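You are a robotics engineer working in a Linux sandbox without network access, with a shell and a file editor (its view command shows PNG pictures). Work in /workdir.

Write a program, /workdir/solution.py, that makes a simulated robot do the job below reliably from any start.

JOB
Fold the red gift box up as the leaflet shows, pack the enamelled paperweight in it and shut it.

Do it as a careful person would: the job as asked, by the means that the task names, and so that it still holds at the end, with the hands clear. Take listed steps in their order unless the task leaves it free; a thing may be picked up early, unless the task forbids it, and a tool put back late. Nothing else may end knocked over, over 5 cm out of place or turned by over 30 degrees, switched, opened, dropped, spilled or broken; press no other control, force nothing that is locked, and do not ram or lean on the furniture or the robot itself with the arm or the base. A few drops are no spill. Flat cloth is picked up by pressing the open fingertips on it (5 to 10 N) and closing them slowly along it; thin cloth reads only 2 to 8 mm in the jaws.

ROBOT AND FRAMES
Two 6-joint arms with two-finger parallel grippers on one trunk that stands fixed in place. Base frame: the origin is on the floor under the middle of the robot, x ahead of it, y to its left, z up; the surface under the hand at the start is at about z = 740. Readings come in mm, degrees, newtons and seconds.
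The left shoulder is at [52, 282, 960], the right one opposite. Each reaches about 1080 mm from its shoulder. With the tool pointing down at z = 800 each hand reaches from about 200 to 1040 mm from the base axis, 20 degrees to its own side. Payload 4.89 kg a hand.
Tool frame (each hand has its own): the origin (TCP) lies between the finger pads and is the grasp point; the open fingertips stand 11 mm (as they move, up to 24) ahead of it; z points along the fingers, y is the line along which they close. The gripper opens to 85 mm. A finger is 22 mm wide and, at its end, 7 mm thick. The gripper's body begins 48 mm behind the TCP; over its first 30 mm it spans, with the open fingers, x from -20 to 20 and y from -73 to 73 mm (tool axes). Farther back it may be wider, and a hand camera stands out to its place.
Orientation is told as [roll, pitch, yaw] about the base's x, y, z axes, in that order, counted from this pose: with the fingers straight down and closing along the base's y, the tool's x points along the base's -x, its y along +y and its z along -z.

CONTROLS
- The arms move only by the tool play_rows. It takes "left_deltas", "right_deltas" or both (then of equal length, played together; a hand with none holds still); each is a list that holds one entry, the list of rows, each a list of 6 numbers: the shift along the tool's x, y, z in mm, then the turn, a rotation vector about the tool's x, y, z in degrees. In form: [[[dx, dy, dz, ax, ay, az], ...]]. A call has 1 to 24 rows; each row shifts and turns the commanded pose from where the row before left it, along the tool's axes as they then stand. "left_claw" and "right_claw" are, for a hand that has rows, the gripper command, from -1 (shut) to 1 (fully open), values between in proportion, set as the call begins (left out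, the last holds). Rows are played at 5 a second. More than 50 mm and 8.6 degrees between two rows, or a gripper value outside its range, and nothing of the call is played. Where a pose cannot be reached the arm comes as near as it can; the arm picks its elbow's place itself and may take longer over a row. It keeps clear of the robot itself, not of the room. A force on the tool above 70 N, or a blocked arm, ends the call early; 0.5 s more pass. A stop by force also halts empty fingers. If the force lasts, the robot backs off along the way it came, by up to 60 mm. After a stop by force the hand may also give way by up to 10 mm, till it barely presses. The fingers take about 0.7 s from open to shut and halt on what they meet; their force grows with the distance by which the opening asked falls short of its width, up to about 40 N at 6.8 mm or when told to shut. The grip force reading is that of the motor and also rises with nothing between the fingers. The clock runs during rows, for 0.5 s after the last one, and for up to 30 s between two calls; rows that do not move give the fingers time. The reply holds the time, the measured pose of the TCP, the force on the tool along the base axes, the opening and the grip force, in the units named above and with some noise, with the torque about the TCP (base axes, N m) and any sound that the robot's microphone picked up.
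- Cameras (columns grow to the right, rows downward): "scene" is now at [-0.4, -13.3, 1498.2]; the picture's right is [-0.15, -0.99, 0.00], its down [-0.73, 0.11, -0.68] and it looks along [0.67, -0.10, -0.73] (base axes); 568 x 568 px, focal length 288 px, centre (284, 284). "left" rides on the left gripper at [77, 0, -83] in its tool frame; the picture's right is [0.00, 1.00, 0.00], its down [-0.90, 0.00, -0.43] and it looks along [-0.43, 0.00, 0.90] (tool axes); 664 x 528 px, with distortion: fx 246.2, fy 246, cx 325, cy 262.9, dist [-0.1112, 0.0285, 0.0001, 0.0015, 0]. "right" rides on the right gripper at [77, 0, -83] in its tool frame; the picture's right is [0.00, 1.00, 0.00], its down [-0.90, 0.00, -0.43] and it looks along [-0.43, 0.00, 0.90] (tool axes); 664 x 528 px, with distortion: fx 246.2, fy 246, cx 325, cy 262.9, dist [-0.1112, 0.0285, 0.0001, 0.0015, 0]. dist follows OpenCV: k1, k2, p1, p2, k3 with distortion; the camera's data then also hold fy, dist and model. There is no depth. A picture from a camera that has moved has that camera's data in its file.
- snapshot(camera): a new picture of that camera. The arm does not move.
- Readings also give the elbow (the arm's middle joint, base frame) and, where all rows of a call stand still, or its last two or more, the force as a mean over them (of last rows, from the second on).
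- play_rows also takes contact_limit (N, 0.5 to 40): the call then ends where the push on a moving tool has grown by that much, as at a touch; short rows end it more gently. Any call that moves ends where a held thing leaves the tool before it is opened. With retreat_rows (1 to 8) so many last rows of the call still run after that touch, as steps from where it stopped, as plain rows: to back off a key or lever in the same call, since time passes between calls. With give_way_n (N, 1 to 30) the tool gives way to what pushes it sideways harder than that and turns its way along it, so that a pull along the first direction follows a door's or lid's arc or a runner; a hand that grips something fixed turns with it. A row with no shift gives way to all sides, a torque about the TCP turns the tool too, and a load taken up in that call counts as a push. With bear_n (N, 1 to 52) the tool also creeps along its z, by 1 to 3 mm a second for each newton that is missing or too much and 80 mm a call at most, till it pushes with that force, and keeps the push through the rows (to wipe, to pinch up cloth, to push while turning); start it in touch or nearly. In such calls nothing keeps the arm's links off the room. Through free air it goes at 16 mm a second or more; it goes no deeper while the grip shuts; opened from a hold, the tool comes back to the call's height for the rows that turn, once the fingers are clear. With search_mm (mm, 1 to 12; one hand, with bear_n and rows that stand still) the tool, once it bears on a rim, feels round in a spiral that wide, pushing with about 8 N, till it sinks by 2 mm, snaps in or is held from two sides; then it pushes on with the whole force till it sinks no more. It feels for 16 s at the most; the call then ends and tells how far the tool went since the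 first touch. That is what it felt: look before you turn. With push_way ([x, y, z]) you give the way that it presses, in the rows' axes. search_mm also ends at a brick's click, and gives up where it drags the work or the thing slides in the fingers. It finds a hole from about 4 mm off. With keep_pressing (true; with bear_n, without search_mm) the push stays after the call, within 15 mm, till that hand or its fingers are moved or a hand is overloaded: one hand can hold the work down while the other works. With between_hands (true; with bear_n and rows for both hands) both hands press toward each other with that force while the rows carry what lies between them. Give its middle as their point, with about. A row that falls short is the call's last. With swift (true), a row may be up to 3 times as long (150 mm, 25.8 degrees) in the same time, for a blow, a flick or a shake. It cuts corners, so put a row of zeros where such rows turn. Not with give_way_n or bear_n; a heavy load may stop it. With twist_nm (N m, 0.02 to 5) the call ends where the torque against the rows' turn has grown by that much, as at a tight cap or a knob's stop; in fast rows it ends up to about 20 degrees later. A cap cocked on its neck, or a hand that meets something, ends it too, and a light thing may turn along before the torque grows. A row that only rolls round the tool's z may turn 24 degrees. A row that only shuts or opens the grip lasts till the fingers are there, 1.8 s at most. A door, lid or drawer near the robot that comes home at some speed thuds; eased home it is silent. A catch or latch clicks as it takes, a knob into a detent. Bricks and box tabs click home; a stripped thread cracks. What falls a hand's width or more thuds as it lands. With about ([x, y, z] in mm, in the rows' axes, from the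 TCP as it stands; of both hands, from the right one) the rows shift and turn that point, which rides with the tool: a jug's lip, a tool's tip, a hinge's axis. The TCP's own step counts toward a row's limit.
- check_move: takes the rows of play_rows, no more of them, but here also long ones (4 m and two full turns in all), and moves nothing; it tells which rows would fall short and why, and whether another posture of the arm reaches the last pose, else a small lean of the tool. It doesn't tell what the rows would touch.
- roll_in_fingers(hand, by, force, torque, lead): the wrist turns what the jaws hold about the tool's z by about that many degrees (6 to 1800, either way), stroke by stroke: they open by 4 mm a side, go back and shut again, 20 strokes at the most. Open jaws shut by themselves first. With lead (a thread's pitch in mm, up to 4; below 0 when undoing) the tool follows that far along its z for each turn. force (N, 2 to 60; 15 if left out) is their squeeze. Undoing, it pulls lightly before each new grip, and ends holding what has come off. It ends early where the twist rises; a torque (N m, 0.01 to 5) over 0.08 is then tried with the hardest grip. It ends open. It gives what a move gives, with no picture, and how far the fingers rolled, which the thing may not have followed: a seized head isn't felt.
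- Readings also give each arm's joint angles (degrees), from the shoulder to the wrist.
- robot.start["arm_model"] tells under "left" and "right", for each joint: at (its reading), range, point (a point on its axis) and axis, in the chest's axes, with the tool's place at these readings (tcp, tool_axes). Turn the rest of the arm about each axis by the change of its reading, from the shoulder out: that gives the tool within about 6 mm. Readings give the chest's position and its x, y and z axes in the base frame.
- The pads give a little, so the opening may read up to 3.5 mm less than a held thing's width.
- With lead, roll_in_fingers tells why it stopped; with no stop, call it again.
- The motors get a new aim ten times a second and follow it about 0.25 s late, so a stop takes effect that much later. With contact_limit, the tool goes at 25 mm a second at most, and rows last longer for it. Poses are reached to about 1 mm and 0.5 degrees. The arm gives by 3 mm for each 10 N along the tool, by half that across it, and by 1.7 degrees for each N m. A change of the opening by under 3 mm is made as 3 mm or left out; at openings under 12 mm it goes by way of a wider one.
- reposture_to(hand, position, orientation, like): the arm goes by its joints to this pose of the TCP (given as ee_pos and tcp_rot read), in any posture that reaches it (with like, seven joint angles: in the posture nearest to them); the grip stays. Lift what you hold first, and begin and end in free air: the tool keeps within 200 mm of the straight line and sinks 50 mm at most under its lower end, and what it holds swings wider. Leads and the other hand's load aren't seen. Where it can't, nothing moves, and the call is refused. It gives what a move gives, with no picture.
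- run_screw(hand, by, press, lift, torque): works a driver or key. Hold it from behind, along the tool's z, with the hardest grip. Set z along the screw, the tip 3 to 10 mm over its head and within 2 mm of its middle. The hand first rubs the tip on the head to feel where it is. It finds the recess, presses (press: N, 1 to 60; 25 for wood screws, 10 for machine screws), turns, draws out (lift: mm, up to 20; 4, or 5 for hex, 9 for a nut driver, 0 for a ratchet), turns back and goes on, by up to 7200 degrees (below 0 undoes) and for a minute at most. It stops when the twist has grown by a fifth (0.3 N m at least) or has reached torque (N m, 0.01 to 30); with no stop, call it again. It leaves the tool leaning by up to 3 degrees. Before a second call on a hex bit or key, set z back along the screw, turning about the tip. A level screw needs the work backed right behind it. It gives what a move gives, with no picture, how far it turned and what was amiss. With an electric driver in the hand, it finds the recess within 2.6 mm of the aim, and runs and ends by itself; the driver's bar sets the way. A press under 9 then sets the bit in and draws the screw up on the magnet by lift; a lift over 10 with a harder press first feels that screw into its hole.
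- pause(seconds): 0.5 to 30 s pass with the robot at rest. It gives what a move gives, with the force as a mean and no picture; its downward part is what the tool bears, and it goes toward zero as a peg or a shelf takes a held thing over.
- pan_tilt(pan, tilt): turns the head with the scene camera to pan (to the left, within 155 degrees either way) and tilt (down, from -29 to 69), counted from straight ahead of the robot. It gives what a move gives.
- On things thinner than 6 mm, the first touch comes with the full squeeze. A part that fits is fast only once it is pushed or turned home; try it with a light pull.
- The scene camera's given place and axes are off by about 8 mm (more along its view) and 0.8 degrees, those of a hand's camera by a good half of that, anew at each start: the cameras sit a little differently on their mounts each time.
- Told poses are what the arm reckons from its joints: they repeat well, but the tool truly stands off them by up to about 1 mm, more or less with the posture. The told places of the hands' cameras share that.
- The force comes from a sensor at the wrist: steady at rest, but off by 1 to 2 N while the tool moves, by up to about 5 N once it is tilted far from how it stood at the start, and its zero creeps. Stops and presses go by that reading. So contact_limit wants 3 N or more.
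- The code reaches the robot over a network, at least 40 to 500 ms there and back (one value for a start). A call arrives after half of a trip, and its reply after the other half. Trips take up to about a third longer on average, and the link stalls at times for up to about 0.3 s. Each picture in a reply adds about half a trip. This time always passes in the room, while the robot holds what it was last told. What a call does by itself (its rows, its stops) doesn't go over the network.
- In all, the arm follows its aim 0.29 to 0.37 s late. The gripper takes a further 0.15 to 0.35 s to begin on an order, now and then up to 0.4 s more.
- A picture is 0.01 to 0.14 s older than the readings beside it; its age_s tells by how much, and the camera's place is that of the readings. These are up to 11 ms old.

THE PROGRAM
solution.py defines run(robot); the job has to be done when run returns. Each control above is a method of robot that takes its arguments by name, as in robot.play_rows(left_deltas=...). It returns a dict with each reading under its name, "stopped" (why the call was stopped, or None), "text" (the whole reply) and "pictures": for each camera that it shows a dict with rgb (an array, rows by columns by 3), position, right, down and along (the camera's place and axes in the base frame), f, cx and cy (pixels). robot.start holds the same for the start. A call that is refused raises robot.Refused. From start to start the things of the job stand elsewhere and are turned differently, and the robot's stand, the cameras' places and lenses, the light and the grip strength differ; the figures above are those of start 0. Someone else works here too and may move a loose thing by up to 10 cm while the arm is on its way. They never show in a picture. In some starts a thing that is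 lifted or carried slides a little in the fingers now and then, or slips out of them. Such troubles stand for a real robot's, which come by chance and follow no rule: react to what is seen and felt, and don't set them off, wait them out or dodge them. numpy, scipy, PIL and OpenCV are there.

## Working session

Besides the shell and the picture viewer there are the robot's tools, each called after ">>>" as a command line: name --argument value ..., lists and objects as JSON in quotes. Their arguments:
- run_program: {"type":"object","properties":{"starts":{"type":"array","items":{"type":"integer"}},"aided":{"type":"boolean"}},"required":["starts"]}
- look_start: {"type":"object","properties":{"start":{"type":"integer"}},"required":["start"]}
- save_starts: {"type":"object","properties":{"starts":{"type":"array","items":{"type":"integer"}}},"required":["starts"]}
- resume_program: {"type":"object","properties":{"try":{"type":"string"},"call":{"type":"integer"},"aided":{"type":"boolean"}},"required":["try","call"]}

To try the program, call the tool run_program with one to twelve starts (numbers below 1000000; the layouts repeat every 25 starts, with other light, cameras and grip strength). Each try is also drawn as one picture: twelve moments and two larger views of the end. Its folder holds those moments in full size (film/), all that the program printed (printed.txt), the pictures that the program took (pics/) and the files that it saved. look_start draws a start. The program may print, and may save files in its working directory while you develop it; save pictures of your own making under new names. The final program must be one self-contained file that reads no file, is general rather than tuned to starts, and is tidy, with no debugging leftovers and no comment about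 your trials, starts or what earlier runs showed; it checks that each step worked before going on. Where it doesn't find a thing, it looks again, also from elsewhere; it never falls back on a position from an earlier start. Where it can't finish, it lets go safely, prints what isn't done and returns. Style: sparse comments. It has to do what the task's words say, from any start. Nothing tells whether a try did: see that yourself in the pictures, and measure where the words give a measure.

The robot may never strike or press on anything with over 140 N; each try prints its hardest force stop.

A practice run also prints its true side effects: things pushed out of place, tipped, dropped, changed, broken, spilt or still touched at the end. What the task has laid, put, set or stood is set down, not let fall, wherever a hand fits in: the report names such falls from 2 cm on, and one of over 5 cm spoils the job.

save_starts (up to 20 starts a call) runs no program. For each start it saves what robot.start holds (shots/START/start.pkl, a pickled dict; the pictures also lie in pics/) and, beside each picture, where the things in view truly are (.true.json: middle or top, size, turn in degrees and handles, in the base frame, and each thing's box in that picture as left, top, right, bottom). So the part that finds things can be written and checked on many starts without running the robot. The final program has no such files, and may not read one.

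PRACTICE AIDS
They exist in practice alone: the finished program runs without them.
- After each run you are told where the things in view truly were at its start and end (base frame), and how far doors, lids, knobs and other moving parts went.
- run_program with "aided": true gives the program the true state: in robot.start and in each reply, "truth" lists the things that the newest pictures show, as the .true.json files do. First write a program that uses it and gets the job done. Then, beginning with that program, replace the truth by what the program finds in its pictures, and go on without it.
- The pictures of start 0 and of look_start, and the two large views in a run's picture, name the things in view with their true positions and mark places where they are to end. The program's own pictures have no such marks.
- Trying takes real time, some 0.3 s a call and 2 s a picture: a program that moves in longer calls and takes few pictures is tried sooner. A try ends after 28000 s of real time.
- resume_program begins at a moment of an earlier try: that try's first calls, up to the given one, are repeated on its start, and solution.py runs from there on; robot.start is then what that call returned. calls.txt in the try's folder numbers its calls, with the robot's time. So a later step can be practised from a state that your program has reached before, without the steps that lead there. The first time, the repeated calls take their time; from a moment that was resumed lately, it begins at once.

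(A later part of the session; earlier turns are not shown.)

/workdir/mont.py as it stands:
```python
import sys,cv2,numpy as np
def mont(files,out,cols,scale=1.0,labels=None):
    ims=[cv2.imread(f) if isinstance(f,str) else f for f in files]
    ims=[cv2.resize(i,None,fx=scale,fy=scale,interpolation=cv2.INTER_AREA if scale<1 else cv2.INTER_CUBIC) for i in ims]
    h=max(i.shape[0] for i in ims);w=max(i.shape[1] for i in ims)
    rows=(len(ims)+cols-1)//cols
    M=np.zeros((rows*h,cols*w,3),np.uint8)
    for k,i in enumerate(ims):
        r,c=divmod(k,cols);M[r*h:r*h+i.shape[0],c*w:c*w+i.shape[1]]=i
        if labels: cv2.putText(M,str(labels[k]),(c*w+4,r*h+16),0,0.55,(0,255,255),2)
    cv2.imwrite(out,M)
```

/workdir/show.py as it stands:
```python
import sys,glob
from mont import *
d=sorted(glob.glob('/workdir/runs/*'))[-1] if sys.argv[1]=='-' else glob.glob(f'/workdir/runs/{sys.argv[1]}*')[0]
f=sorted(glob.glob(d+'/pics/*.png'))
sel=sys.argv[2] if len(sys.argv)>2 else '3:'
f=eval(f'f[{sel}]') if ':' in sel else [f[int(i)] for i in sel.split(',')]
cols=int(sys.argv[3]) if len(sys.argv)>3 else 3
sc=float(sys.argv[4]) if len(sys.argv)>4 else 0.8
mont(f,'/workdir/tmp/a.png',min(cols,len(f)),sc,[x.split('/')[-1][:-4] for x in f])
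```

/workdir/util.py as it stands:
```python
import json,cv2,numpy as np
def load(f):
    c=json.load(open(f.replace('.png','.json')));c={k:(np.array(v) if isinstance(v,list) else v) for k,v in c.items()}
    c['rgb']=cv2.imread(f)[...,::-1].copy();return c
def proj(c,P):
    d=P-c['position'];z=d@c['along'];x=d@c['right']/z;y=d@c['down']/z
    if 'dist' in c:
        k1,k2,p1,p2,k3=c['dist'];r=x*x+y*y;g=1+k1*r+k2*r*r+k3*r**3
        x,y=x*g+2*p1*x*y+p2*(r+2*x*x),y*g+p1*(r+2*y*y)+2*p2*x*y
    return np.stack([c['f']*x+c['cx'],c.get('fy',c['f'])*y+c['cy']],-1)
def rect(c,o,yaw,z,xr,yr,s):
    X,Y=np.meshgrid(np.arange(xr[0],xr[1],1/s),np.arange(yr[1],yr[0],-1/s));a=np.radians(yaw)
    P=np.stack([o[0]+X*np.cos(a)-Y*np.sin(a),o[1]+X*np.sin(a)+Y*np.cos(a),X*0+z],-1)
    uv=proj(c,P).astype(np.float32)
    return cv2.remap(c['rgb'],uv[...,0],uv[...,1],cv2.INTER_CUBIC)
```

View /workdir/start0/pics/000_scene.png

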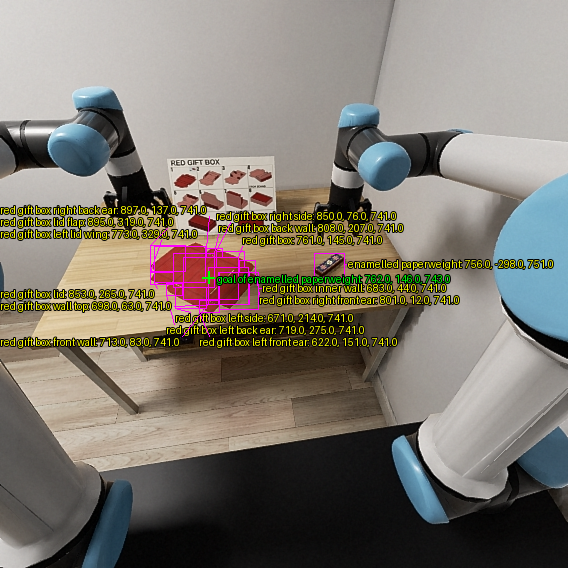

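```bash
cd /workdir && for r in 017 018 019 020 021 022 023 024 025 026; do d=$(ls -d runs/${r}*); echo "=========== $d ($(grep -c . $d/calls.txt))"; awk '/^def run/{p=1} p' $d/solution.py; done
```

```text
=========== runs/017_start11 (58)
def run(robot):
    b=B(robot); frame2(b)
    b.go('right',((160,-60,150),tool(-90)),claw=-1)
    hold(b,'left',(-25,0),tool(120,(-18,18)))
    R=tool(0)
    lift_edge(b,'right',(91.5,0),(1,0),43.3,R)
    push_over(b,'right',(91.5,0),(1,0),43.3,R,20,155,dwell=10); b.log('h','left')
    up(b,'right',70); frame2(b)
    ear2(b,'right',1,-1,R); ear2(b,'right',1,1,R)
    up(b,'left',130); b.go('left',((-170,60,150),tool(180)))
    up(b,'right',110)
    hold(b,'right',(25,0),tool(-60,(14,-20)))
    R=tool(180)
    lift_edge(b,'left',(-91.5,0),(-1,0),43.3,R)
    push_over(b,'left',(-91.5,0),(-1,0),43.3,R,20,160,dwell=10)
    up(b,'left',70); frame2(b)
    ear2(b,'left',-1,-1,R); ear2(b,'left',-1,1,R)
    up(b,'right',130); b.go('right',((0,-170,150),tool(-90)))
    b.snap('scene'); b.log('end')
=========== runs/018_start11 (50)
def run(robot):
    b=B(robot); b.snap('scene'); frame2(b)
    b.log('start','left','right'); print(robot.start['text'][-600:])
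    R=tool(180)
    push_over(b,'left',(-91.5,0),(-1,0),43.3,R,20,160,dwell=10); b.log('h','right')
    up(b,'left',70); b.log('h','right'); print(b.last['text'][-300:])
    b.pause(10); b.log('h','right'); b.pause(10); b.log('h','right')
=========== runs/019_start11 (79)
def run(robot):
    b=B(robot); b.snap('scene'); frame2(b)
    R=tool(180)
    ear2(b,'left',-1,-1,R); ear2(b,'left',-1,1,R); nudge(b,'left',-1,R); b.log('h','right')
    up(b,'right',130); b.go('right',((0,-170,150),tool(0)))
    up(b,'left',110)
    hold(b,'left',(0,28),tool(90,(0,28))); b.snap('scene'); frame2(b)
    R=tool(0)
    lift_edge(b,'right',(0,-92.5),(0,-1),55,R,top=35,off=7,N=13); b.snap('right'); b.snap('scene')
=========== runs/020_start11 (93)
def run(robot):
    b=B(robot); b.snap('scene'); frame2(b); h='right'
    hold(b,'left',(0,28),tool(90,(0,28))); b.snap('scene'); frame2(b)
    R=tool(-90)
    lift_edge(b,h,(0,-92.5),(0,-1),55,R,top=35,N=13,back=False)
    for y,z in [(-130,38),(-115,50),(-95,65),(-70,76),(-45,76),(-30,68)]:
        b.go(h,((0,y-11,z),R),step=8); b.log('push',h)
    b.go(h,((0,-70,80),R),((0,-120,80),R)); b.log('rel',h)
    w=42
    b.go(h,f1at(-125,66,w,20),claw=w/42.5-1); b.snap('scene')
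    for y,z in [(-95,66),(-75,72),(-52,74),(-36,66),(-22,51),(-17,40),(-17,28)]:
        b.go(h,f1at(y,z,w,20),step=8); b.log(f'roll{y},{z}',h)
    b.snap('right')
=========== runs/021_start11 (99)
def run(robot):
    b=B(robot); b.snap('scene'); frame2(b); h='right'
    R=tool(-90)
    lift_edge(b,h,(0,-92.5),(0,-1),55,R,top=35,N=13,back=False)
    for y,z in [(-128,29),(-115,29),(-104,31),(-90,33),(-80,27),(-73,17),(-73,12)]:
        b.go(h,((0,y-11,z),R),step=8); b.log('push',h)
    b.go(h,((0,-90,35),R),((0,-125,50),R)); b.log('rel',h)
    w=72
    b.go(h,f2at(-120,60,w,30),claw=w/42.5-1); b.go(h,f2at(-115,12,w,30),wait=1); sync(b,h); b.snap('right')
    b.go(h,f2at(-112,5.5,w,30),step=4); b.log('down',h)
    for y in (-107,-105,-103,-101): b.go(h,f2at(y,5.5,w,30),step=4); b.log('hook',h)
    for a,r in [(15,44.5),(30,43),(45,40),(60,38),(75,36),(90,35)]:
        c,s=cs(a); b.go(h,f2at(-56.5-r*c-1.35*s,1.35+r*s-1.35*c+max(0,4-a/6),w,30),step=4); b.log(f'raise{a}',h)
    b.snap('right')
=========== runs/022_start11 (100)
def run(robot):
    b=B(robot); b.HIDE=('back ear',); b.snap('scene'); frame2(b); h='right'
    R=tool(-90)
    lift_edge(b,h,(0,-92.5),(0,-1),55,R,top=46,N=13)
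    for a in (10,14,20,30,45,60,72):
        c,s=cs(a); b.go(h,((0,-56.5-84*c-11,max(84*s-13,3)),R),step=6); b.log(f'arc{a}',h)
    for y,z in [(-62,71),(-45,72),(-33,69),(-25,60),(-22,49)]:
        b.go(h,((0,y-11,z),R),step=8); b.log('push',h)
    b.go(h,((0,-45,75),R),((0,-80,76),R),((0,-125,70),R),step=20); b.log('rel',h)
    w=42
    b.go(h,f1at(-125,66,w,25),claw=w/42.5-1,wait=1); sync(b,h); b.snap('right')
    for y,z in [(-95,66),(-75,70),(-52,72),(-36,66),(-22,51),(-17,40),(-17,28)]:
        b.go(h,f1at(y,z,w,25),step=8); b.log(f'roll{y},{z}',h)
    b.snap('right')
=========== runs/023_start11 (110)
def run(robot):
    b=B(robot); b.HIDE=('back ear',); b.snap('scene'); frame2(b); h='right'
    for w,lam,z in [(38,10,12),(32,0,12),(25,0,12),(18,0,12),(13,0,12),(7,0,12)]:
        b.go(h,f2at(-58-max(0,9.5-w)/2*-1,z,w,lam),step=5,claw=w/42.5-1,wait=2); b.log(f'close{w}',h)
    b.snap('right')
    b.go(h,f2at(-68,12,30,0),claw=30/42.5-1,wait=3); b.log('open',h)
    b.go(h,f2at(-68,90,30,0),wait=3); b.log('up',h)
    b.snap('right')
=========== runs/024_start11 (124)
def run(robot):
    b=B(robot); b.HIDE=('back ear',); b.snap('scene'); frame2(b); h='right'
    R=tool(0)
    b.go(h,((0,-52,60),R),claw=-1,wait=2); sync(b,h)
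    for z in (48,46,44,42,40,38):
        b.go(h,((0,-52,z),R),step=4,wait=2); b.log(f'press{z}',h)
    print([k for k in b.last]); 
    b.go(h,((0,-52,80),R),wait=2); b.log('up',h)
    up(b,'left',130); b.go('left',((-50,200,200),tool(90)))
    b.go(h,((0,-30,100),tool(90,(0,25))),claw=1); b.snap('right'); b.go(h,((0,-130,100),tool(-90,(0,-25)))); b.snap('right')
=========== runs/025_start11 (143)
def run(robot):
    b=B(robot); b.HIDE=('ear','side','top','inner','front'); b.snap('scene'); frame2(b)
    up(b,'left',130); b.go('left',((0,330,150),tool(90)))
    up(b,'right',130)
    hold(b,'right',(-25,160),tool(-130,(-18,-18))); b.snap('scene'); frame2(b)
    R=tool(20)
    b.go('left',((140,230,130),R))
    R=tool(0)
    lift_edge(b,'left',(87,164),(1,0),35.5,R)
    push_over(b,'left',(87,164),(1,0),35.5,R,20,160,r=28,dwell=3)
    up(b,'left',130); b.go('left',((0,300,130),tool(90)))
    up(b,'right',110)
    hold(b,'right',(0,140),tool(-90,(0,-28))); b.snap('scene'); frame2(b)
    R=tool(90)
    lift_edge(b,'left',(0,203),(0,1),35.5,R,N=22)
    push_over(b,'left',(0,203),(0,1),35.5,R,20,168,r=28,dwell=5)
    up(b,'left',130); b.go('left',((-150,230,130),tool(180)))
    up(b,'right',110)
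    hold(b,'right',(25,160),tool(-50,(18,-18))); b.snap('scene'); frame2(b)
    R=tool(180)
    lift_edge(b,'left',(-87,164),(-1,0),35.5,R)
    push_over(b,'left',(-87,164),(-1,0),35.5,R,20,160,r=28,dwell=3)
    up(b,'left',130); b.snap('left'); b.log('end')
=========== runs/026_start11 (186)
def run(robot):
    b=B(robot); b.HIDE=('ear','side','top','inner','front'); b.snap('scene'); frame2(b)
    up(b,'left',130); b.go('left',((0,330,150),tool(90)))
    up(b,'right',130)
    hold(b,'right',(-35,160),tool(-135,(-22,-22))); b.snap('scene'); frame2(b)
    R=tool(180)
    b.go('left',((140,230,130),R))
    lift_edge(b,'left',(87,164),(1,0),35.5,R)
    push_over(b,'left',(87,164),(1,0),35.5,R,20,160,r=28,dwell=3)
    up(b,'left',130); b.go('left',((0,300,130),tool(90)))
    up(b,'right',110)
    hold(b,'right',(0,140),tool(-90,(0,-28))); b.snap('scene'); frame2(b)
    R=tool(90)
    lift_edge(b,'left',(0,203),(0,1),35.5,R,N=22)
    push_over(b,'left',(0,203),(0,1),35.5,R,20,168,r=28,dwell=5)
    up(b,'left',130); b.go('left',((-150,230,130),tool(180)))
    up(b,'right',110)
    hold(b,'right',(25,160),tool(-50,(18,-18))); b.snap('scene'); frame2(b)
    R=tool(180)
    lift_edge(b,'left',(-87,164),(-1,0),35.5,R)
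    push_over(b,'left',(-87,164),(-1,0),35.5,R,20,160,r=28,dwell=3)
    up(b,'left',130); b.snap('left'); b.log('end')
```

```bash
cd /workdir && ls runs/009*/pics runs/010*/pics tmp pics | head -100; for r in 031 032 033 034; do d=$(ls -d runs/${r}*); echo "=========== $d ($(grep -c . $d/calls.txt))"; awk '/^def run/{p=1} p' $d/solution.py | head -14; done
```

```text
pics:

runs/009_start4/pics:
000_left.json
000_left.png
000_right.json
000_right.png
000_scene.json
000_scene.png
005_left.json
005_left.png
008_left.json
008_left.png
010_left.json
010_left.png
014_left.json
014_left.png

runs/010_start3/pics:
000_left.json
000_left.png
000_right.json
000_right.png
000_scene.json
000_scene.png
021_right.json
021_right.png
022_left.json
022_left.png
023_scene.json
023_scene.png
035_right.json
035_right.png
045_right.json
045_right.png
046_left.json
046_left.png

tmp:
a.png
b.png
col.py
grip.pkl
m.png
t1.py
top.py
=========== runs/031_start11 (206)
def run(robot):
    b=B(robot); b.HIDE=('ear','side','top','inner','front'); b.snap('scene'); frame2(b)
    R=tool(90)
    push_over(b,'left',(0,203),(0,1),35.5,R,20,103,r=28,dwell=5)
    up(b,'left',130); b.go('left',((-150,230,130),tool(180)))
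    up(b,'right',110)
    hold(b,'right',(25,160),tool(-50,(18,-18))); b.snap('scene'); frame2(b)
    R=tool(180)
    lift_edge(b,'left',(-87,164),(-1,0),35.5,R)
    push_over(b,'left',(-87,164),(-1,0),35.5,R,20,160,r=28,dwell=3)
    up(b,'left',130); up(b,'right',110); b.go('left',((-60,260,130),tool(90)))
    hold(b,'right',(0,-25),tool(-90,(0,-30))); b.snap('scene'); frame2(b)
    backwall(b,'left',tool(90)); b.go('left',((0,230,120),tool(90,(0,20))))
    up(b,'right',130); b.snap('scene'); frame2(b); pack(b); b.snap('right')
=========== runs/032_start11 (217)
def run(robot):
    b=B(robot); b.HIDE=('ear','side','top','inner','front'); b.snap('scene'); frame2(b)
    hold(b,'right',(0,10),tool(-90,(0,-35))); b.snap('scene'); frame2(b)
    R=tool(90); h='left'; at=lambda y,z:((0,y+11,z),R)
    b.go(h,at(232,110),at(232,12))
    for p in [(211,12),(200,30),(183,55),(158,85),(126,108),(95,120),(60,122),(45,122)]:
        b.go(h,at(*p),step=15); b.log(str(p),h)
    b.pause(5)
    b.go(h,at(70,122),at(130,105),at(170,80),step=25); b.log('rel',h)
    b.go('left',((0,230,120),tool(90,(0,20))))
    up(b,'right',130); b.snap('scene'); frame2(b); pack(b); b.snap('right')
=========== runs/033_start11 (227)
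def run(robot):
    b=B(robot); b.HIDE=('ear','side','top','inner','front','wing'); b.snap('scene'); frame2(b)
    hold(b,'right',(0,10),tool(-90,(0,-35))); b.snap('scene'); frame2(b)
    h='left'; pinch_lift(b,h)
    R=tool(90); at=lambda y,z:((0,y+11,z),R)
    b.go(h,at(215,120),at(215,60),claw=-1)
    for p in [(175,62),(158,85),(126,108),(95,120),(60,122),(42,122)]:
        b.go(h,at(*p),step=15); b.log(str(p),h)
    b.pause(5)
    b.go(h,at(70,122),at(130,105),at(170,80),step=25); b.log('rel',h)
    b.go('left',((0,230,120),tool(90,(0,20))))
    up(b,'right',130); b.snap('scene'); frame2(b); pack(b); b.snap('right')
=========== runs/034_start11 (272)
def run(robot):
    b=B(robot); b.HIDE=('ear','side','top','inner','front','wing'); b.snap('scene'); frame2(b)
    h='left'; g='right'
    hold(b,g,(0,-58),tool(-90,(0,-30)),force=25,z=40); b.snap('scene'); frame2(b)
    p,R=on_lid(45,8,88); b.go(h,(np.add(p,(0,60,30)),R),(np.add(p,(0,20,-5)),R),claw=60/42.5-1)
    for k in [(45,8,88),(60,13,88),(75,15,88),(88,17,88),(90,30,80),(90,43,62)]:
        b.go(h,on_lid(*k),step=15); b.log(str(k),h)
    b.go(h,final(38),step=8,wait=1); b.log('38',h)
    b.go(g,((0,-70,62),tool(-90,(0,-30))),face(-85,66),step=15,wait=1); sync(b,g); b.log('R off',h)
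    b.go(h,final(27),step=8,wait=1); b.log('27',h)
    for p in [(-70,66),(-66,63),(-62,58),(-56,54),(-50,52),(-44,51)]:
        b.go(g,face(*p),step=5,wait=1); b.log(str(p),h,g)
    for e in (22,18,14):
        b.go(h,final(e),step=4,wait=1); b.log(str(e),h,g)
```

```bash
cd /workdir && cat runs/034*/printed.txt | cut -c1-200; cat runs/022*/printed.txt | cut -c1-220; cat runs/023*/printed.txt runs/024*/printed.txt | cut -c1-220
```

```text
[-4.6 -0.8 23.4]
[-1.7 -1.3 23.4]
hold r tip[ -0.4 -57.5  44.5] F[-3.5 -1.5 23.4] w0.0 bw=45 lid=8 lf=57 | [501 100 741] -11 t0 
(45, 8, 88) l tip[ -0.9 169.1  76.8] F[-0.3 -0.4  0.4] w60.5 bw=48 lid=8 lf=57 | [501 100 741] -11 t0 
(60, 13, 88) l tip[ -0.6 133.4  99.4] F[-0.4  0.1  0.4] w60.5 bw=64 lid=9 lf=57 | [501 100 741] -11 t0 
(75, 15, 88) l tip[ -0.1  97.  109.4] F[-0.7 -0.  -0.1] w60.5 bw=78 lid=11 lf=57 | [501 100 742] -11 t0 
(88, 17, 88) l tip[ -0.4  63.9 108.8] F[-0.4  0.2 -0.1] w60.5 bw=90 lid=13 lf=57 | [501 100 742] -11 t0 
(90, 30, 80) l tip[ 0.1 44.5 94. ] F[-0.4  0.7  2.8] w60.5 bw=91 lid=27 lf=57 | [501 100 741] -11 t0 
(90, 43, 62) l tip[-0.7 41.1 70.4] F[-0.8  0.1  3. ] w60.8 bw=91 lid=39 lf=57 | [501 100 741] -11 t0 
38 l tip[ 0.1 32.3 64.1] F[-1.   1.3  1.2] w60.5 bw=91 lid=48 lf=57 | [501 100 742] -11 t0 
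R off l tip[ 0.4 32.3 64. ] F[-0.1 -0.1  1.9] w60.5 bw=91 lid=48 lf=57 | [501  99 741] -11 t0 
27 l tip[ 0.8 31.4 51.3] F[-0.8 -0.2  3.9] w60.8 bw=91 lid=58 lf=57 | [501  99 741] -11 t0 
(-70, 66) l tip[ 0.7 31.4 51.1] F[-0.5 -0.4  3.1] w60.8 r tip[ -0.  -80.1  64.6] F[-0.3 -0.5 -1. ] w0.0 bw=91 lid=58 lf=57 | [501  99 741] -11 t0 
(-66, 63) l tip[ 0.7 31.5 51.1] F[-0.6 -0.3  2.9] w60.8 r tip[  0.2 -76.4  61.5] F[-0.3  0.4 -0.4] w0.0 bw=91 lid=58 lf=57 | [501  99 741] -11 t0 
(-62, 58) l tip[ 0.7 31.5 51.1] F[-0.4 -0.4  2.5] w60.8 r tip[  0.  -72.9  56. ] F[-0.6  0.3 -0.2] w0.0 bw=91 lid=58 lf=57 | [501  99 741] -11 t0 
(-56, 54) l tip[ 0.6 32.4 51.8] F[-1.6  2.2  4.7] w60.8 r tip[  0.1 -67.2  52. ] F[-0.4 -2.9  0. ] w0.0 bw=90 lid=57 lf=70 | [501  99 741] -11 t0 
(-50, 52) l tip[ 0.7 32.5 52.8] F[-1.9  3.1  6.9] w61.3 r tip[ -0.  -62.   49.3] F[-0.5 -4.3 -0.3] w0.0 bw=89 lid=57 lf=80 | [501  99 741] -11 t0 
(-44, 51) l tip[ 0.7 33.2 53.3] F[-0.5  3.7  9.6] w61.6 r tip[  0.  -56.3  47.7] F[ 0.9 -5.1  0.2] w0.0 bw=88 lid=57 lf=89 | [501  99 741] -11 t0 
22 l tip[ 0.7 32.5 46.9] F[-1.4  2.8  7.1] w61.3 r tip[ -0.3 -55.6  48. ] F[-0.2 -3.7 -0.2] w0.0 bw=91 lid=61 lf=102 | [501  99 741] -11 t0 
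18 l tip[ 0.7 32.3 43.3] F[0.1 0.8 7.1] w61.3 r tip[ -0.2 -55.5  48.2] F[ 0.2 -2.9 -0.2] w0.0 bw=89 lid=67 lf=104 | [501  99 741] -11 t0 
14 l tip[ 0.8 32.2 39.4] F[-1.7  0.7  5. ] w60.8 r tip[ -0.1 -55.2  48.7] F[ 0.1 -2.8 -0.3] w0.0 bw=87 lid=74 lf=102 | [501  99 741] -11 t0 
R off l tip[ 0.8 32.5 38.9] F[-1.2  1.   4.5] w60.8 r tip[  0.3 -73.1  88.4] F[ 0.3  0.5 -1.1] w0.0 bw=87 lid=75 lf=94 | [501  99 741] -11 t0 
10 l tip[ 0.8 32.  35. ] F[-0.9  0.4  3.6] w60.8 r tip[  0.3 -73.1  88.4] F[ 0.   0.5 -1.1] w0.0 bw=86 lid=81 lf=92 | [501  99 741] -11 t0 
6 l tip[ 0.6 31.9 32.4] F[-0.7 -2.2  4.8] w61.3 r tip[  0.3 -73.1  88.4] F[ 0.1  0.5 -1.3] w0.0 bw=86 lid=83 lf=92 | [501  99 741] -11 t0 
55 l tip[-0.2 31.6 30.5] F[-0.  -0.5  0.6] w60.5 r tip[  0.1 -33.6  54.8] F[ 0.1 -0.5  1.6] w0.0 bw=87 lid=89 lf=89 | [501  99 741] -11 t0 
50 l tip[-0.2 31.6 30.5] F[ 0.1 -0.3  0.7] w60.5 r tip[  0.  -34.3  50.2] F[-0.5 -0.4  1.5] w0.0 bw=87 lid=92 lf=88 | [501  99 741] -11 t0 
47 l tip[-0.2 31.6 30.5] F[-0.1 -0.1  0.6] w60.5 r tip[  0.1 -33.9  47.6] F[-0.8 -0.2  2. ] w0.0 bw=87 lid=93 lf=86 | [501  99 741] -11 t0 
45 l tip[-0.2 31.6 30.5] F[ 0.2 -0.3  0.9] w60.5 r tip[  0.1 -34.1  45. ] F[-1.2 -0.3  1.3] w0.0 bw=87 lid=94 lf=85 | [501  99 741] -11 t0 
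43 l tip[-0.2 31.6 30.5] F[-0.  -0.3  0.6] w60.5 r tip[ -0.1 -33.2  43. ] F[-1.1  1.1  1. ] w0.0 bw=87 lid=95 lf=84 | [501  99 741] -11 t0 
R off l tip[-0.1 31.5 30.5] F[ 0.  -0.1  0.8] w60.5 bw=87 lid=95 lf=84 | [501  99 741] -11 t0 
L off l tip[ 0.1 39.6 38.6] F[-0.8 -0.9  0.1] w60.5 bw=87 lid=95 lf=84 | [501  99 741] -11 t0 
bw=87 lid=95 lf=84 | [501  99 741] -11 t0
bw=87 lid=95 lf=84 | [501  99 741] -11 t0
bw=87 lid=95 lf=84 | [501  99 741] -11 t0
 table r tip[   0.8 -164.8    0. ] F[ 0.5 -3.   5.8] w0.0 lfe=94 ls=92 rfe=93 rs=81 | [499 101 741] -11 t0 
  [0.9 z0.8 fz-1.0]  [3.9 z1.0 fz-1.2]  [8.2 z0.9 fz-0.8]  [13.2 z0.9 fz1.1]
 pre r tip[   0.9 -157.9    0.9] F[  1.4 -12.9   1.1] w0.0 lfe=94 ls=92 rfe=93 rs=81 | [499 101 741] -11 t0 
lifted r tip[   0.8 -141.6   37.6] F[ 0.6 -8.6  3.6] w0.0 fw=2 iw=15 lfe=94 ls=92 rfe=93 rs=81 wt=34 | [499 101 741] -11 t0 
rel r tip[   0.7 -166.1    3.6] F[ 0.7  0.4 -0.6] w0.0 iw=-1 lfe=94 ls=92 rfe=93 rs=81 wt=11 | [499 101 741] -11 t0 
arc10 r tip[   1.1 -156.5    2.7] F[  0.6 -18.1   1.7] w0.0 iw=-1 lfe=94 ls=92 rfe=93 rs=81 wt=11 | [499 101 741] -11 t0 
arc14 r tip[   1.  -155.1    7. ] F[  0.6 -16.8   2.4] w0.0 iw=1 lfe=94 ls=92 rfe=93 rs=81 wt=15 | [500 102 741] -11 t0 
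arc20 r tip[   1.2 -151.8   15.5] F[ -0.3 -16.7   3.9] w0.0 iw=6 lfe=94 ls=92 rfe=93 rs=81 wt=22 | [500 102 741] -11 t0 
arc30 r tip[   0.8 -142.8   29.4] F[ 0.6 -9.1  2.6] w0.0 fw=1 iw=12 lfe=94 ls=92 rfe=93 rs=81 wt=34 | [500 102 741] -11 t0 
arc45 r tip[   0.9 -128.1   45.9] F[ 0.1 -3.8 -0.5] w0.0 fw=10 iw=13 lfe=94 ls=92 rfe=93 rs=81 wt=46 | [500 102 741] -11 t0 
arc60 r tip[   0.9 -111.2   58.7] F[ 1.5 -3.3 -0.3] w0.0 fw=22 iw=13 lfe=94 ls=92 rfe=93 rs=81 wt=52 | [500 102 741] -11 t0 
arc72 r tip[  1.  -94.6  66.7] F[ 0.5 -3.4  0.4] w0.0 fw=35 iw=12 lfe=94 ls=92 rfe=93 rs=81 wt=56 | [500 102 741] -11 t0 
push r tip[  0.8 -73.9  70.6] F[ 1.3 -2.2  1.6] w0.0 fw=50 iw=11 lfe=94 ls=92 rfe=93 rs=81 wt=61 | [500 102 741] -11 t0 
push r tip[  0.7 -56.9  71.8] F[ 1.2 -1.5  0.8] w0.0 fw=65 iw=9 lfe=94 ls=92 rfe=93 rs=81 wt=60 | [500 102 741] -11 t0 
push r tip[  0.5 -44.4  69. ] F[ 1.  -0.8  2.4] w0.0 fw=76 iw=9 lfe=94 ls=92 rfe=93 rs=81 wt=60 | [500 102 741] -11 t0 
push r tip[  0.3 -35.8  61.3] F[-0.4 -1.2  2.3] w0.0 fw=80 iw=9 lfe=94 ls=92 rfe=93 rs=81 wt=69 | [500 102 741] -11 t0 
push r tip[  0.2 -32.5  49.9] F[-0.2  0.4  2.9] w0.0 fw=80 iw=11 lfe=94 ls=92 rfe=96 rs=86 wt=84 | [500 102 741] -11 t0 
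rel r tip[   0.7 -125.2   69.4] F[ 0.2  0.5 -0.2] w0.0 fw=42 iw=2 lfe=94 ls=92 rfe=93 rs=86 wt=41 | [500 102 741] -11 t0 
roll-95,66 r tip[  -0.1 -114.8   55.6] F[-1.1 -1.3 -0.1] w42.3 fw=45 iw=2 lfe=94 ls=92 rfe=93 rs=86 wt=42 | [500 102 741] -11 t0 
roll-75,70 r tip[ -0.1 -94.2  59.6] F[-1.5 -1.2 -0.4] w42.3 fw=57 iw=2 lfe=94 ls=92 rfe=93 rs=86 wt=47 | [500 102 741] -11 t0 
roll-52,72 r tip[ -0.2 -71.5  62.1] F[-1.2 -1.9 -0.2] w42.3 fw=71 iw=2 lfe=94 ls=92 rfe=93 rs=86 wt=52 | [500 102 741] -11 t0 
roll-36,66 r tip[ -0.5 -55.9  56.3] F[-1.2 -1.7  0.5] w42.3 fw=80 iw=4 lfe=94 ls=92 rfe=93 rs=86 wt=59 | [500 102 741] -11 t0 
roll-22,51 r tip[  0.2 -41.9  42.2] F[-2.1 -0.6  2.3] w42.8 fw=88 iw=6 lfe=94 ls=92 rfe=94 rs=86 wt=74 | [500 102 741] -11 t0 
roll-17,40 r tip[  0.2 -37.1  31.2] F[-1.9 -1.5  3.7] w42.8 fw=91 iw=9 lfe=94 ls=92 rfe=96 rs=89 wt=87 | [500 102 741] -11 t0 
roll-17,28 r tip[  0.1 -36.5  20.4] F[-1.9 -0.3  5.4] w42.8 fw=91 iw=14 lfe=94 ls=92 rfe=94 rs=91 wt=98 | [500 102 741] -11 t0 
close38 r tip[ -0.1 -38.4  14. ] F[-0.4  0.3  4.1] w38.4 fw=91 iw=32 lfe=94 ls=92 rfe=93 rs=91 wt=99 | [500 102 741] -11 t0 
close32 r tip[ -0.1 -41.7  10.5] F[2.3 0.3 3.9] w31.9 fw=91 iw=46 lfe=93 ls=92 rfe=92 rs=91 wt=99 | [500 102 741] -11 t0 
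close25 r tip[ -0.1 -45.8  10.6] F[-0.2  0.9  2.9] w24.4 fw=90 iw=58 lfe=92 ls=92 rfe=91 rs=91 wt=98 | [500 102 741] -11 t0 
close18 r tip[ -0.2 -47.4  11. ] F[1.6 5.4 1. ] w22.1 fw=88 iw=66 lfe=90 ls=92 rfe=90 rs=90 wt=93 | [500 102 741] -11 t0 
close13 r tip[  0.  -50.2  11.9] F[1.5 2.4 3.6] w16.5 fw=89 iw=92 lfe=90 ls=92 rfe=90 rs=88 wt=77 | [500 102 741] -11 t0 
close7 r tip[  0.1 -53.4  12.5] F[0.3 0.5 6.7] w9.2 fw=90 iw=110 lfe=90 ls=92 rfe=90 rs=88 wt=70 | [500 101 741] -11 t0 
open r tip[  0.1 -53.    9.5] F[ 0.5  0.3 -0.4] w30.5 fw=90 iw=102 lfe=90 ls=92 rfe=90 rs=88 wt=77 | [500 101 741] -11 t0 
up r tip[  0.2 -52.9  87.7] F[ 0.6  0.4 -1. ] w30.5 fw=90 iw=102 lfe=90 ls=92 rfe=90 rs=88 wt=77 | [500 101 741] -11 t0 
press48 r tip[  0.2 -51.   47.5] F[ 0.4  0.3 -0.4] w0.0 fw=90 iw=101 lfe=90 ls=92 rfe=90 rs=88 wt=78 | [500 101 741] -11 t0 
TEXT ['heard: click, click']
press46 r tip[  0.4 -51.   47. ] F[0.5 0.4 2.3] w0.0 fw=89 iw=98 lfe=90 ls=92 rfe=90 rs=89 wt=81 | [500 101 741] -11 t0 
press44 r tip[  0.4 -51.   46.8] F[-0.5 -0.7  7.4] w0.0 fw=89 iw=98 lfe=90 ls=92 rfe=90 rs=89 wt=81 | [500 101 741] -11 t0 
press42 r tip[  0.4 -50.5  46.6] F[-1.5 -0.4 11.6] w0.0 fw=90 iw=98 lfe=90 ls=92 rfe=90 rs=89 wt=81 | [500 101 741] -11 t0 
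press40 r tip[  0.5 -50.6  46.5] F[-1.5  0.5 14.2] w0.0 fw=90 iw=97 lfe=90 ls=92 rfe=90 rs=89 wt=82 | [500 101 741] -11 t0 
press38 r tip[  0.6 -50.5  46.2] F[-2.3 -0.1 18.4] w0.0 fw=90 iw=94 lfe=90 ls=92 rfe=90 rs=89 wt=85 | [500 101 741] -11 t0 
['stopped', 'text', 'clock', 'left_ee_pos', 'left_tcp_rot', 'left_force', 'left_mean force', 'left_still pressing with', 'left_ft_torque', 'left_width', 'left_gripper_force', 'left_joint angles', 'left_elbow', 'right_ee_
up r tip[  0.6 -51.2  79.5] F[ 0.6  0.3 -0.5] w0.0 fw=89 iw=93 lfe=90 ls=92 rfe=90 rs=89 wt=86 | [500 101 741] -11 t0 
TEXT ['right hand out of reach, approached as far as the arm can: row 7 (row 7: joint 6 at its end (1 is at the shoulder); short by 2.0 mm and 7.0 degrees)']
```

```bash
cd /workdir && python3 - <<'E'
import cv2
im=cv2.imread('runs/009_start4/pics/014_left.png'); print(im.shape)
from mont import *
mont(['runs/009_start4/pics/%s_left.png'%k for k in('005','008','010','014')],'tmp/a.png',2,1.0)
E
cat tmp/top.py tmp/t1.py
```

```text
(528, 664, 3)
import sys; sys.path.insert(0,'/workdir')
from util import *
ims=[]
for n in range(25):
    c=load(f'shots/{n}/pics/000_scene.png')
    s=.28
    im=rect(c,(0,0),-90,740,(-650,650),(150,1350),s)[...,::-1].copy()
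    P=lambda x,y:(int((-y+650)*s),int((1350-x)*s))
    for x in range(200,1300,200): cv2.line(im,P(x,650),P(x,-650),(255,200,0),1); cv2.putText(im,str(x),P(x,650),0,.35,(255,0,0))
    cv2.line(im,P(150,0),P(1350,0),(255,200,0),1)
    cv2.putText(im,str(n),(300,20),0,.7,(0,0,255),2)
    ims.append(im)
M=np.vstack([np.hstack(ims[i:i+5]) for i in range(0,25,5)]); cv2.imwrite('tmp/m.png',M); print(M.shape)
import sys,time,pickle,json
exec(open('/workdir/src/a_geom.py').read()+open('/workdir/src/b_vision.py').read())
np.set_printoptions(precision=1,suppress=True,linewidth=200)
for n in range(25):
    s=pickle.load(open(f'/workdir/shots/{n}/start.pkl','rb'))
    T={t['name']:t for t in json.load(open(f'/workdir/shots/{n}/pics/000_scene.true.json'))['things']}; b=T['red gift box']
    v=View('scene',s['pictures']['scene'],np.zeros(6)); t=time.time()
    box=find_blank(v,740.)
    if box is None: print(n,'none'); continue
    h,sh=agreement(v,box,{})
    print(n,box.origin[:2]-b['centre'][:2],round(wrap(box.yaw-b['yaw']),1),h,round(sh,2),round(time.time()-t,1),end=' | ' if n%3<2 else '\n')
```

View /workdir/tmp/a.png

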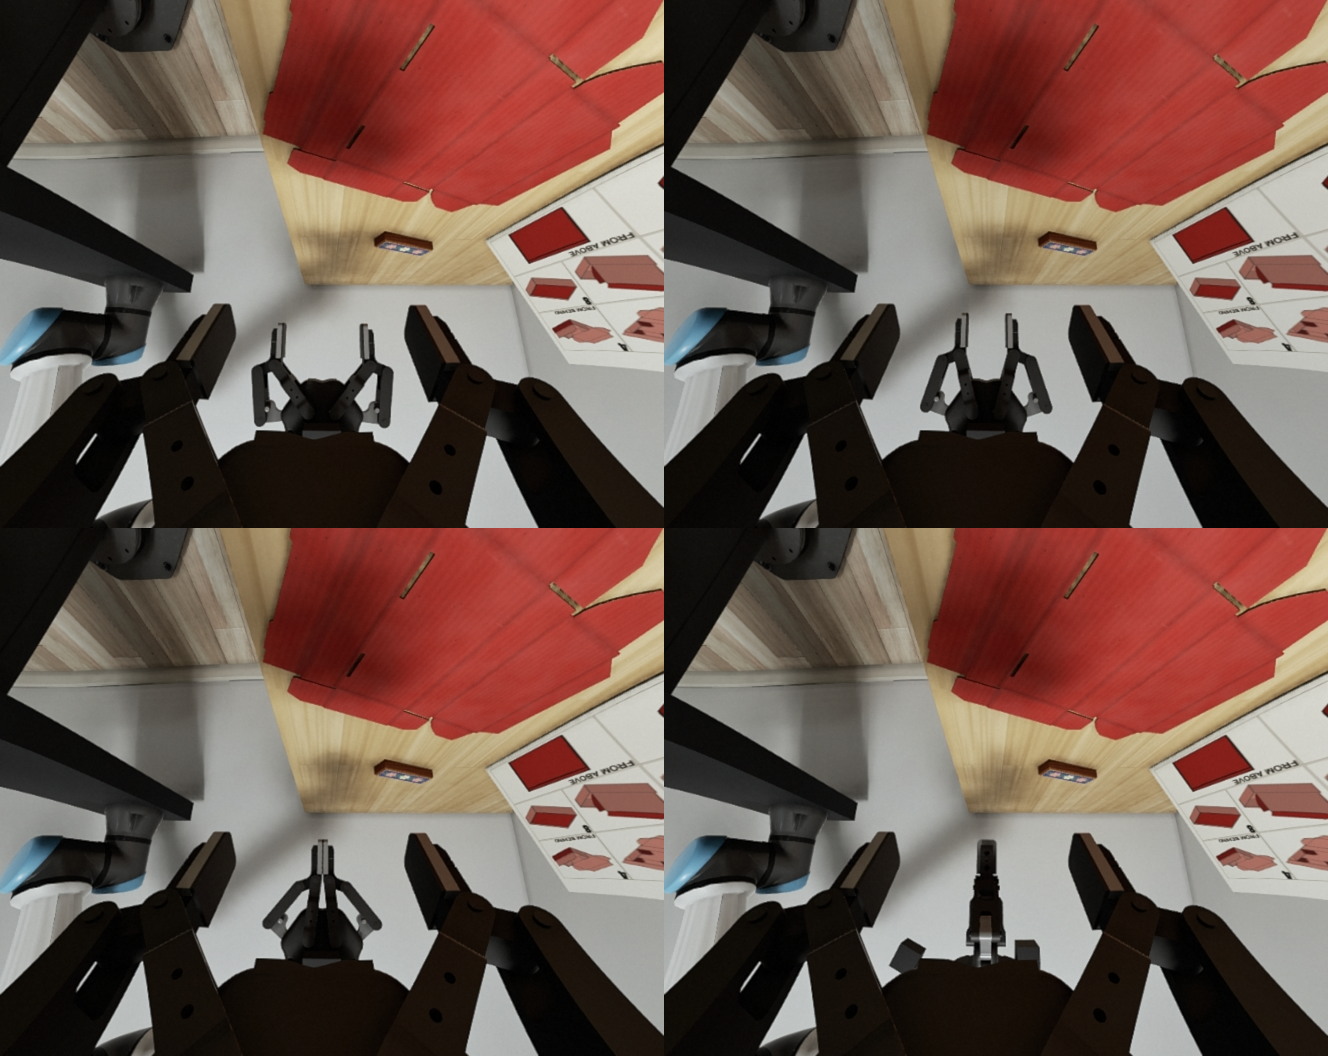

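```bash
cd /workdir && python3 - <<'E'
import json,cv2,numpy as np,glob
from util import *
best=[]
for f in glob.glob('shots/*/pics/000_*.true.json'):
    for t in json.load(open(f))['things']:
        if 'leaflet' in t['name']:
            b=t.get('box') or t.get('bbox') or [v for k,v in t.items() if 'pic' in k or 'box' in k][0]
            best.append(((b[2]-b[0])*(b[3]-b[1]),f,b))
best.sort(reverse=True); print(best[:5])
E
python3 tmp/top.py; ls runs/00[1-8]*/pics | head -60 | tr '\n' ' '
```

```text
[(106252, 'shots/12/pics/000_left.true.json', [-24, 175, 380, 438]), (99218, 'shots/17/pics/000_right.true.json', [314, 207, 687, 473]), (76405, 'shots/17/pics/000_left.true.json', [-26, 188, 269, 447]), (70400, 'shots/12/pics/000_right.true.json', [426, 171, 682, 446]), (24138, 'shots/12/pics/000_scene.true.json', [181, 47, 343, 196])]
(1680, 1820, 3)
runs/003_start17/pics: 000_left.json 000_left.png 000_right.json 000_right.png 000_scene.json 000_scene.png 002_left.json 002_left.png 004_left.json 004_left.png 007_left.json 007_left.png 009_left.json 009_left.png 011_left.json 011_left.png 014_left.json 014_left.png 016_left.json 016_left.png 018_left.json 018_left.png 019_scene.json 019_scene.png  runs/004_start4/pics: 000_left.json 000_left.png 000_right.json 000_right.png 000_scene.json 000_scene.png 017_right.json 017_right.png 034_right.json 034_right.png 035_left.json 035_left.png 036_scene.json 036_scene.png  runs/005_start4/pics: 000_left.json 000_left.png 000_right.json 000_right.png 000_scene.json 000_scene.png 009_right.json 009_right.png 022_right.json 022_right.png 023_left.json 023_left.png 062_right.json 062_right.png 063_left.json 063_left.png 064_scene.json 
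```

View /workdir/tmp/m.png

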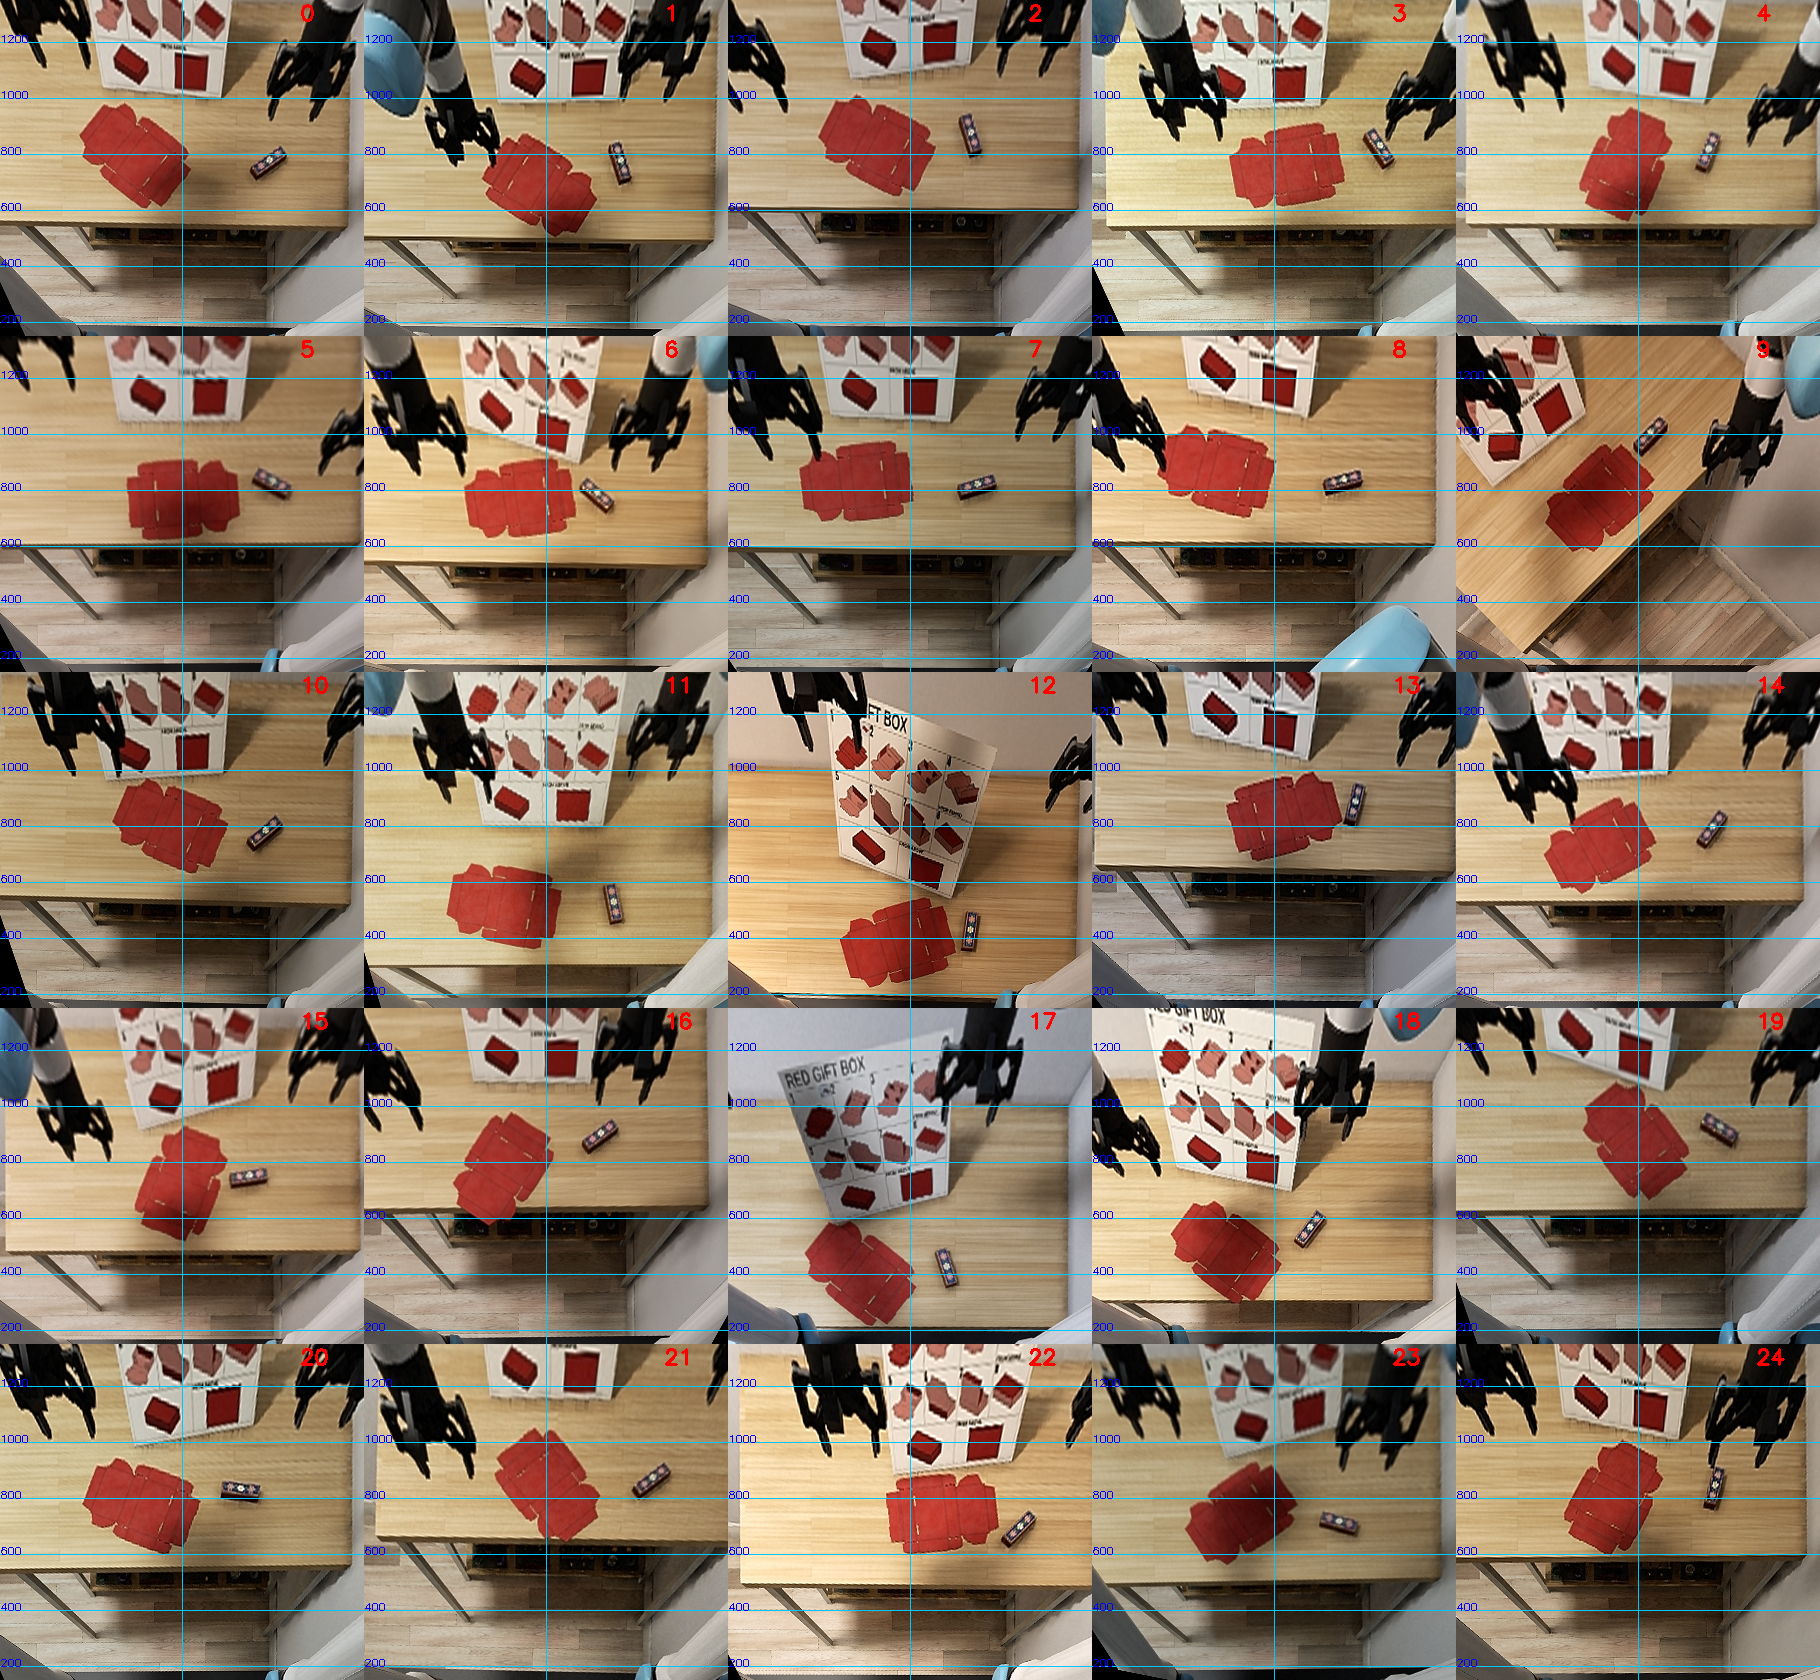

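```bash
cd /workdir && python3 - <<'E'
import cv2
from mont import *
a=cv2.imread('shots/12/pics/000_left.png')[::-1,::-1]
cv2.imwrite('tmp/a.png',cv2.resize(a[70:370,260:],None,fx=2.6,fy=2.6,interpolation=cv2.INTER_CUBIC))
E
ls runs/003_start17/pics/*.png | wc -l; python3 show.py 003 3:11 4 .6; cp tmp/a.png tmp/b.png; python3 - <<'E'
import cv2
a=cv2.imread('/workdir/shots/12/pics/000_left.png')[::-1,::-1]
cv2.imwrite('/workdir/tmp/a.png',cv2.resize(a[70:370,260:],None,fx=2.6,fy=2.6,interpolation=cv2.INTER_CUBIC))
E
python3 -c "
import json
for n in (0,12):
  for t in json.load(open(f'/workdir/shots/{n}/pics/000_scene.true.json'))['things']:
    if 'leaflet' in t['name'] or 'paperw' in t['name'] or t['name']=='red gift box' or 'lid' == t['name'][-3:]: print(t)
"
```

```text
12
{'name': 'red gift box', 'centre': [761.0, 145.0, 741.0], 'size': [183.0, 113.0, 3.0], 'yaw': -38.0, 'tilt': 0, 'foot_top_z': [740.0, 743.0], 'box': [183, 257, 238, 299]}
{'name': 'enamelled paperweight', 'centre': [756.0, -298.0, 751.0], 'size': [130.0, 42.0, 22.0], 'yaw': 126.0, 'tilt': 0, 'foot_top_z': [740.0, 762.0], 'box': [314, 253, 344, 277]}
{'name': 'red gift box lid', 'centre': [853.0, 265.0, 741.0], 'moves': 'turns', 'axis': [0.79, -0.61, 0.0], 'pivot': [821.0, 224.0, 741.0], 'now': -0.0, 'shut_open': [90.0, 0.0], 'box': [154, 246, 205, 282]}
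{'name': 'red gift box', 'centre': [392.0, 5.0, 741.0], 'size': [183.0, 113.0, 3.0], 'yaw': 17.0, 'tilt': 0, 'foot_top_z': [740.0, 743.0], 'box': [242, 210, 301, 275]}
{'name': 'enamelled paperweight', 'centre': [424.0, -205.0, 751.0], 'size': [130.0, 42.0, 22.0], 'yaw': -6.0, 'tilt': 0, 'foot_top_z': [740.0, 762.0], 'box': [335, 206, 351, 249]}
{'name': 'box leaflet', 'centre': [702.0, 27.0, 873.0], 'size': [420.0, 193.0, 265.0], 'yaw': -109.0, 'tilt': 0, 'foot_top_z': [740.0, 1005.0], 'box': [181, 47, 343, 196]}
{'name': 'red gift box lid', 'centre': [347.0, 149.0, 741.0], 'moves': 'turns', 'axis': [0.95, 0.3, 0.0], 'pivot': [363.0, 100.0, 741.0], 'now': -0.0, 'shut_open': [90.0, 0.0], 'box': [193, 227, 246, 291]}
```

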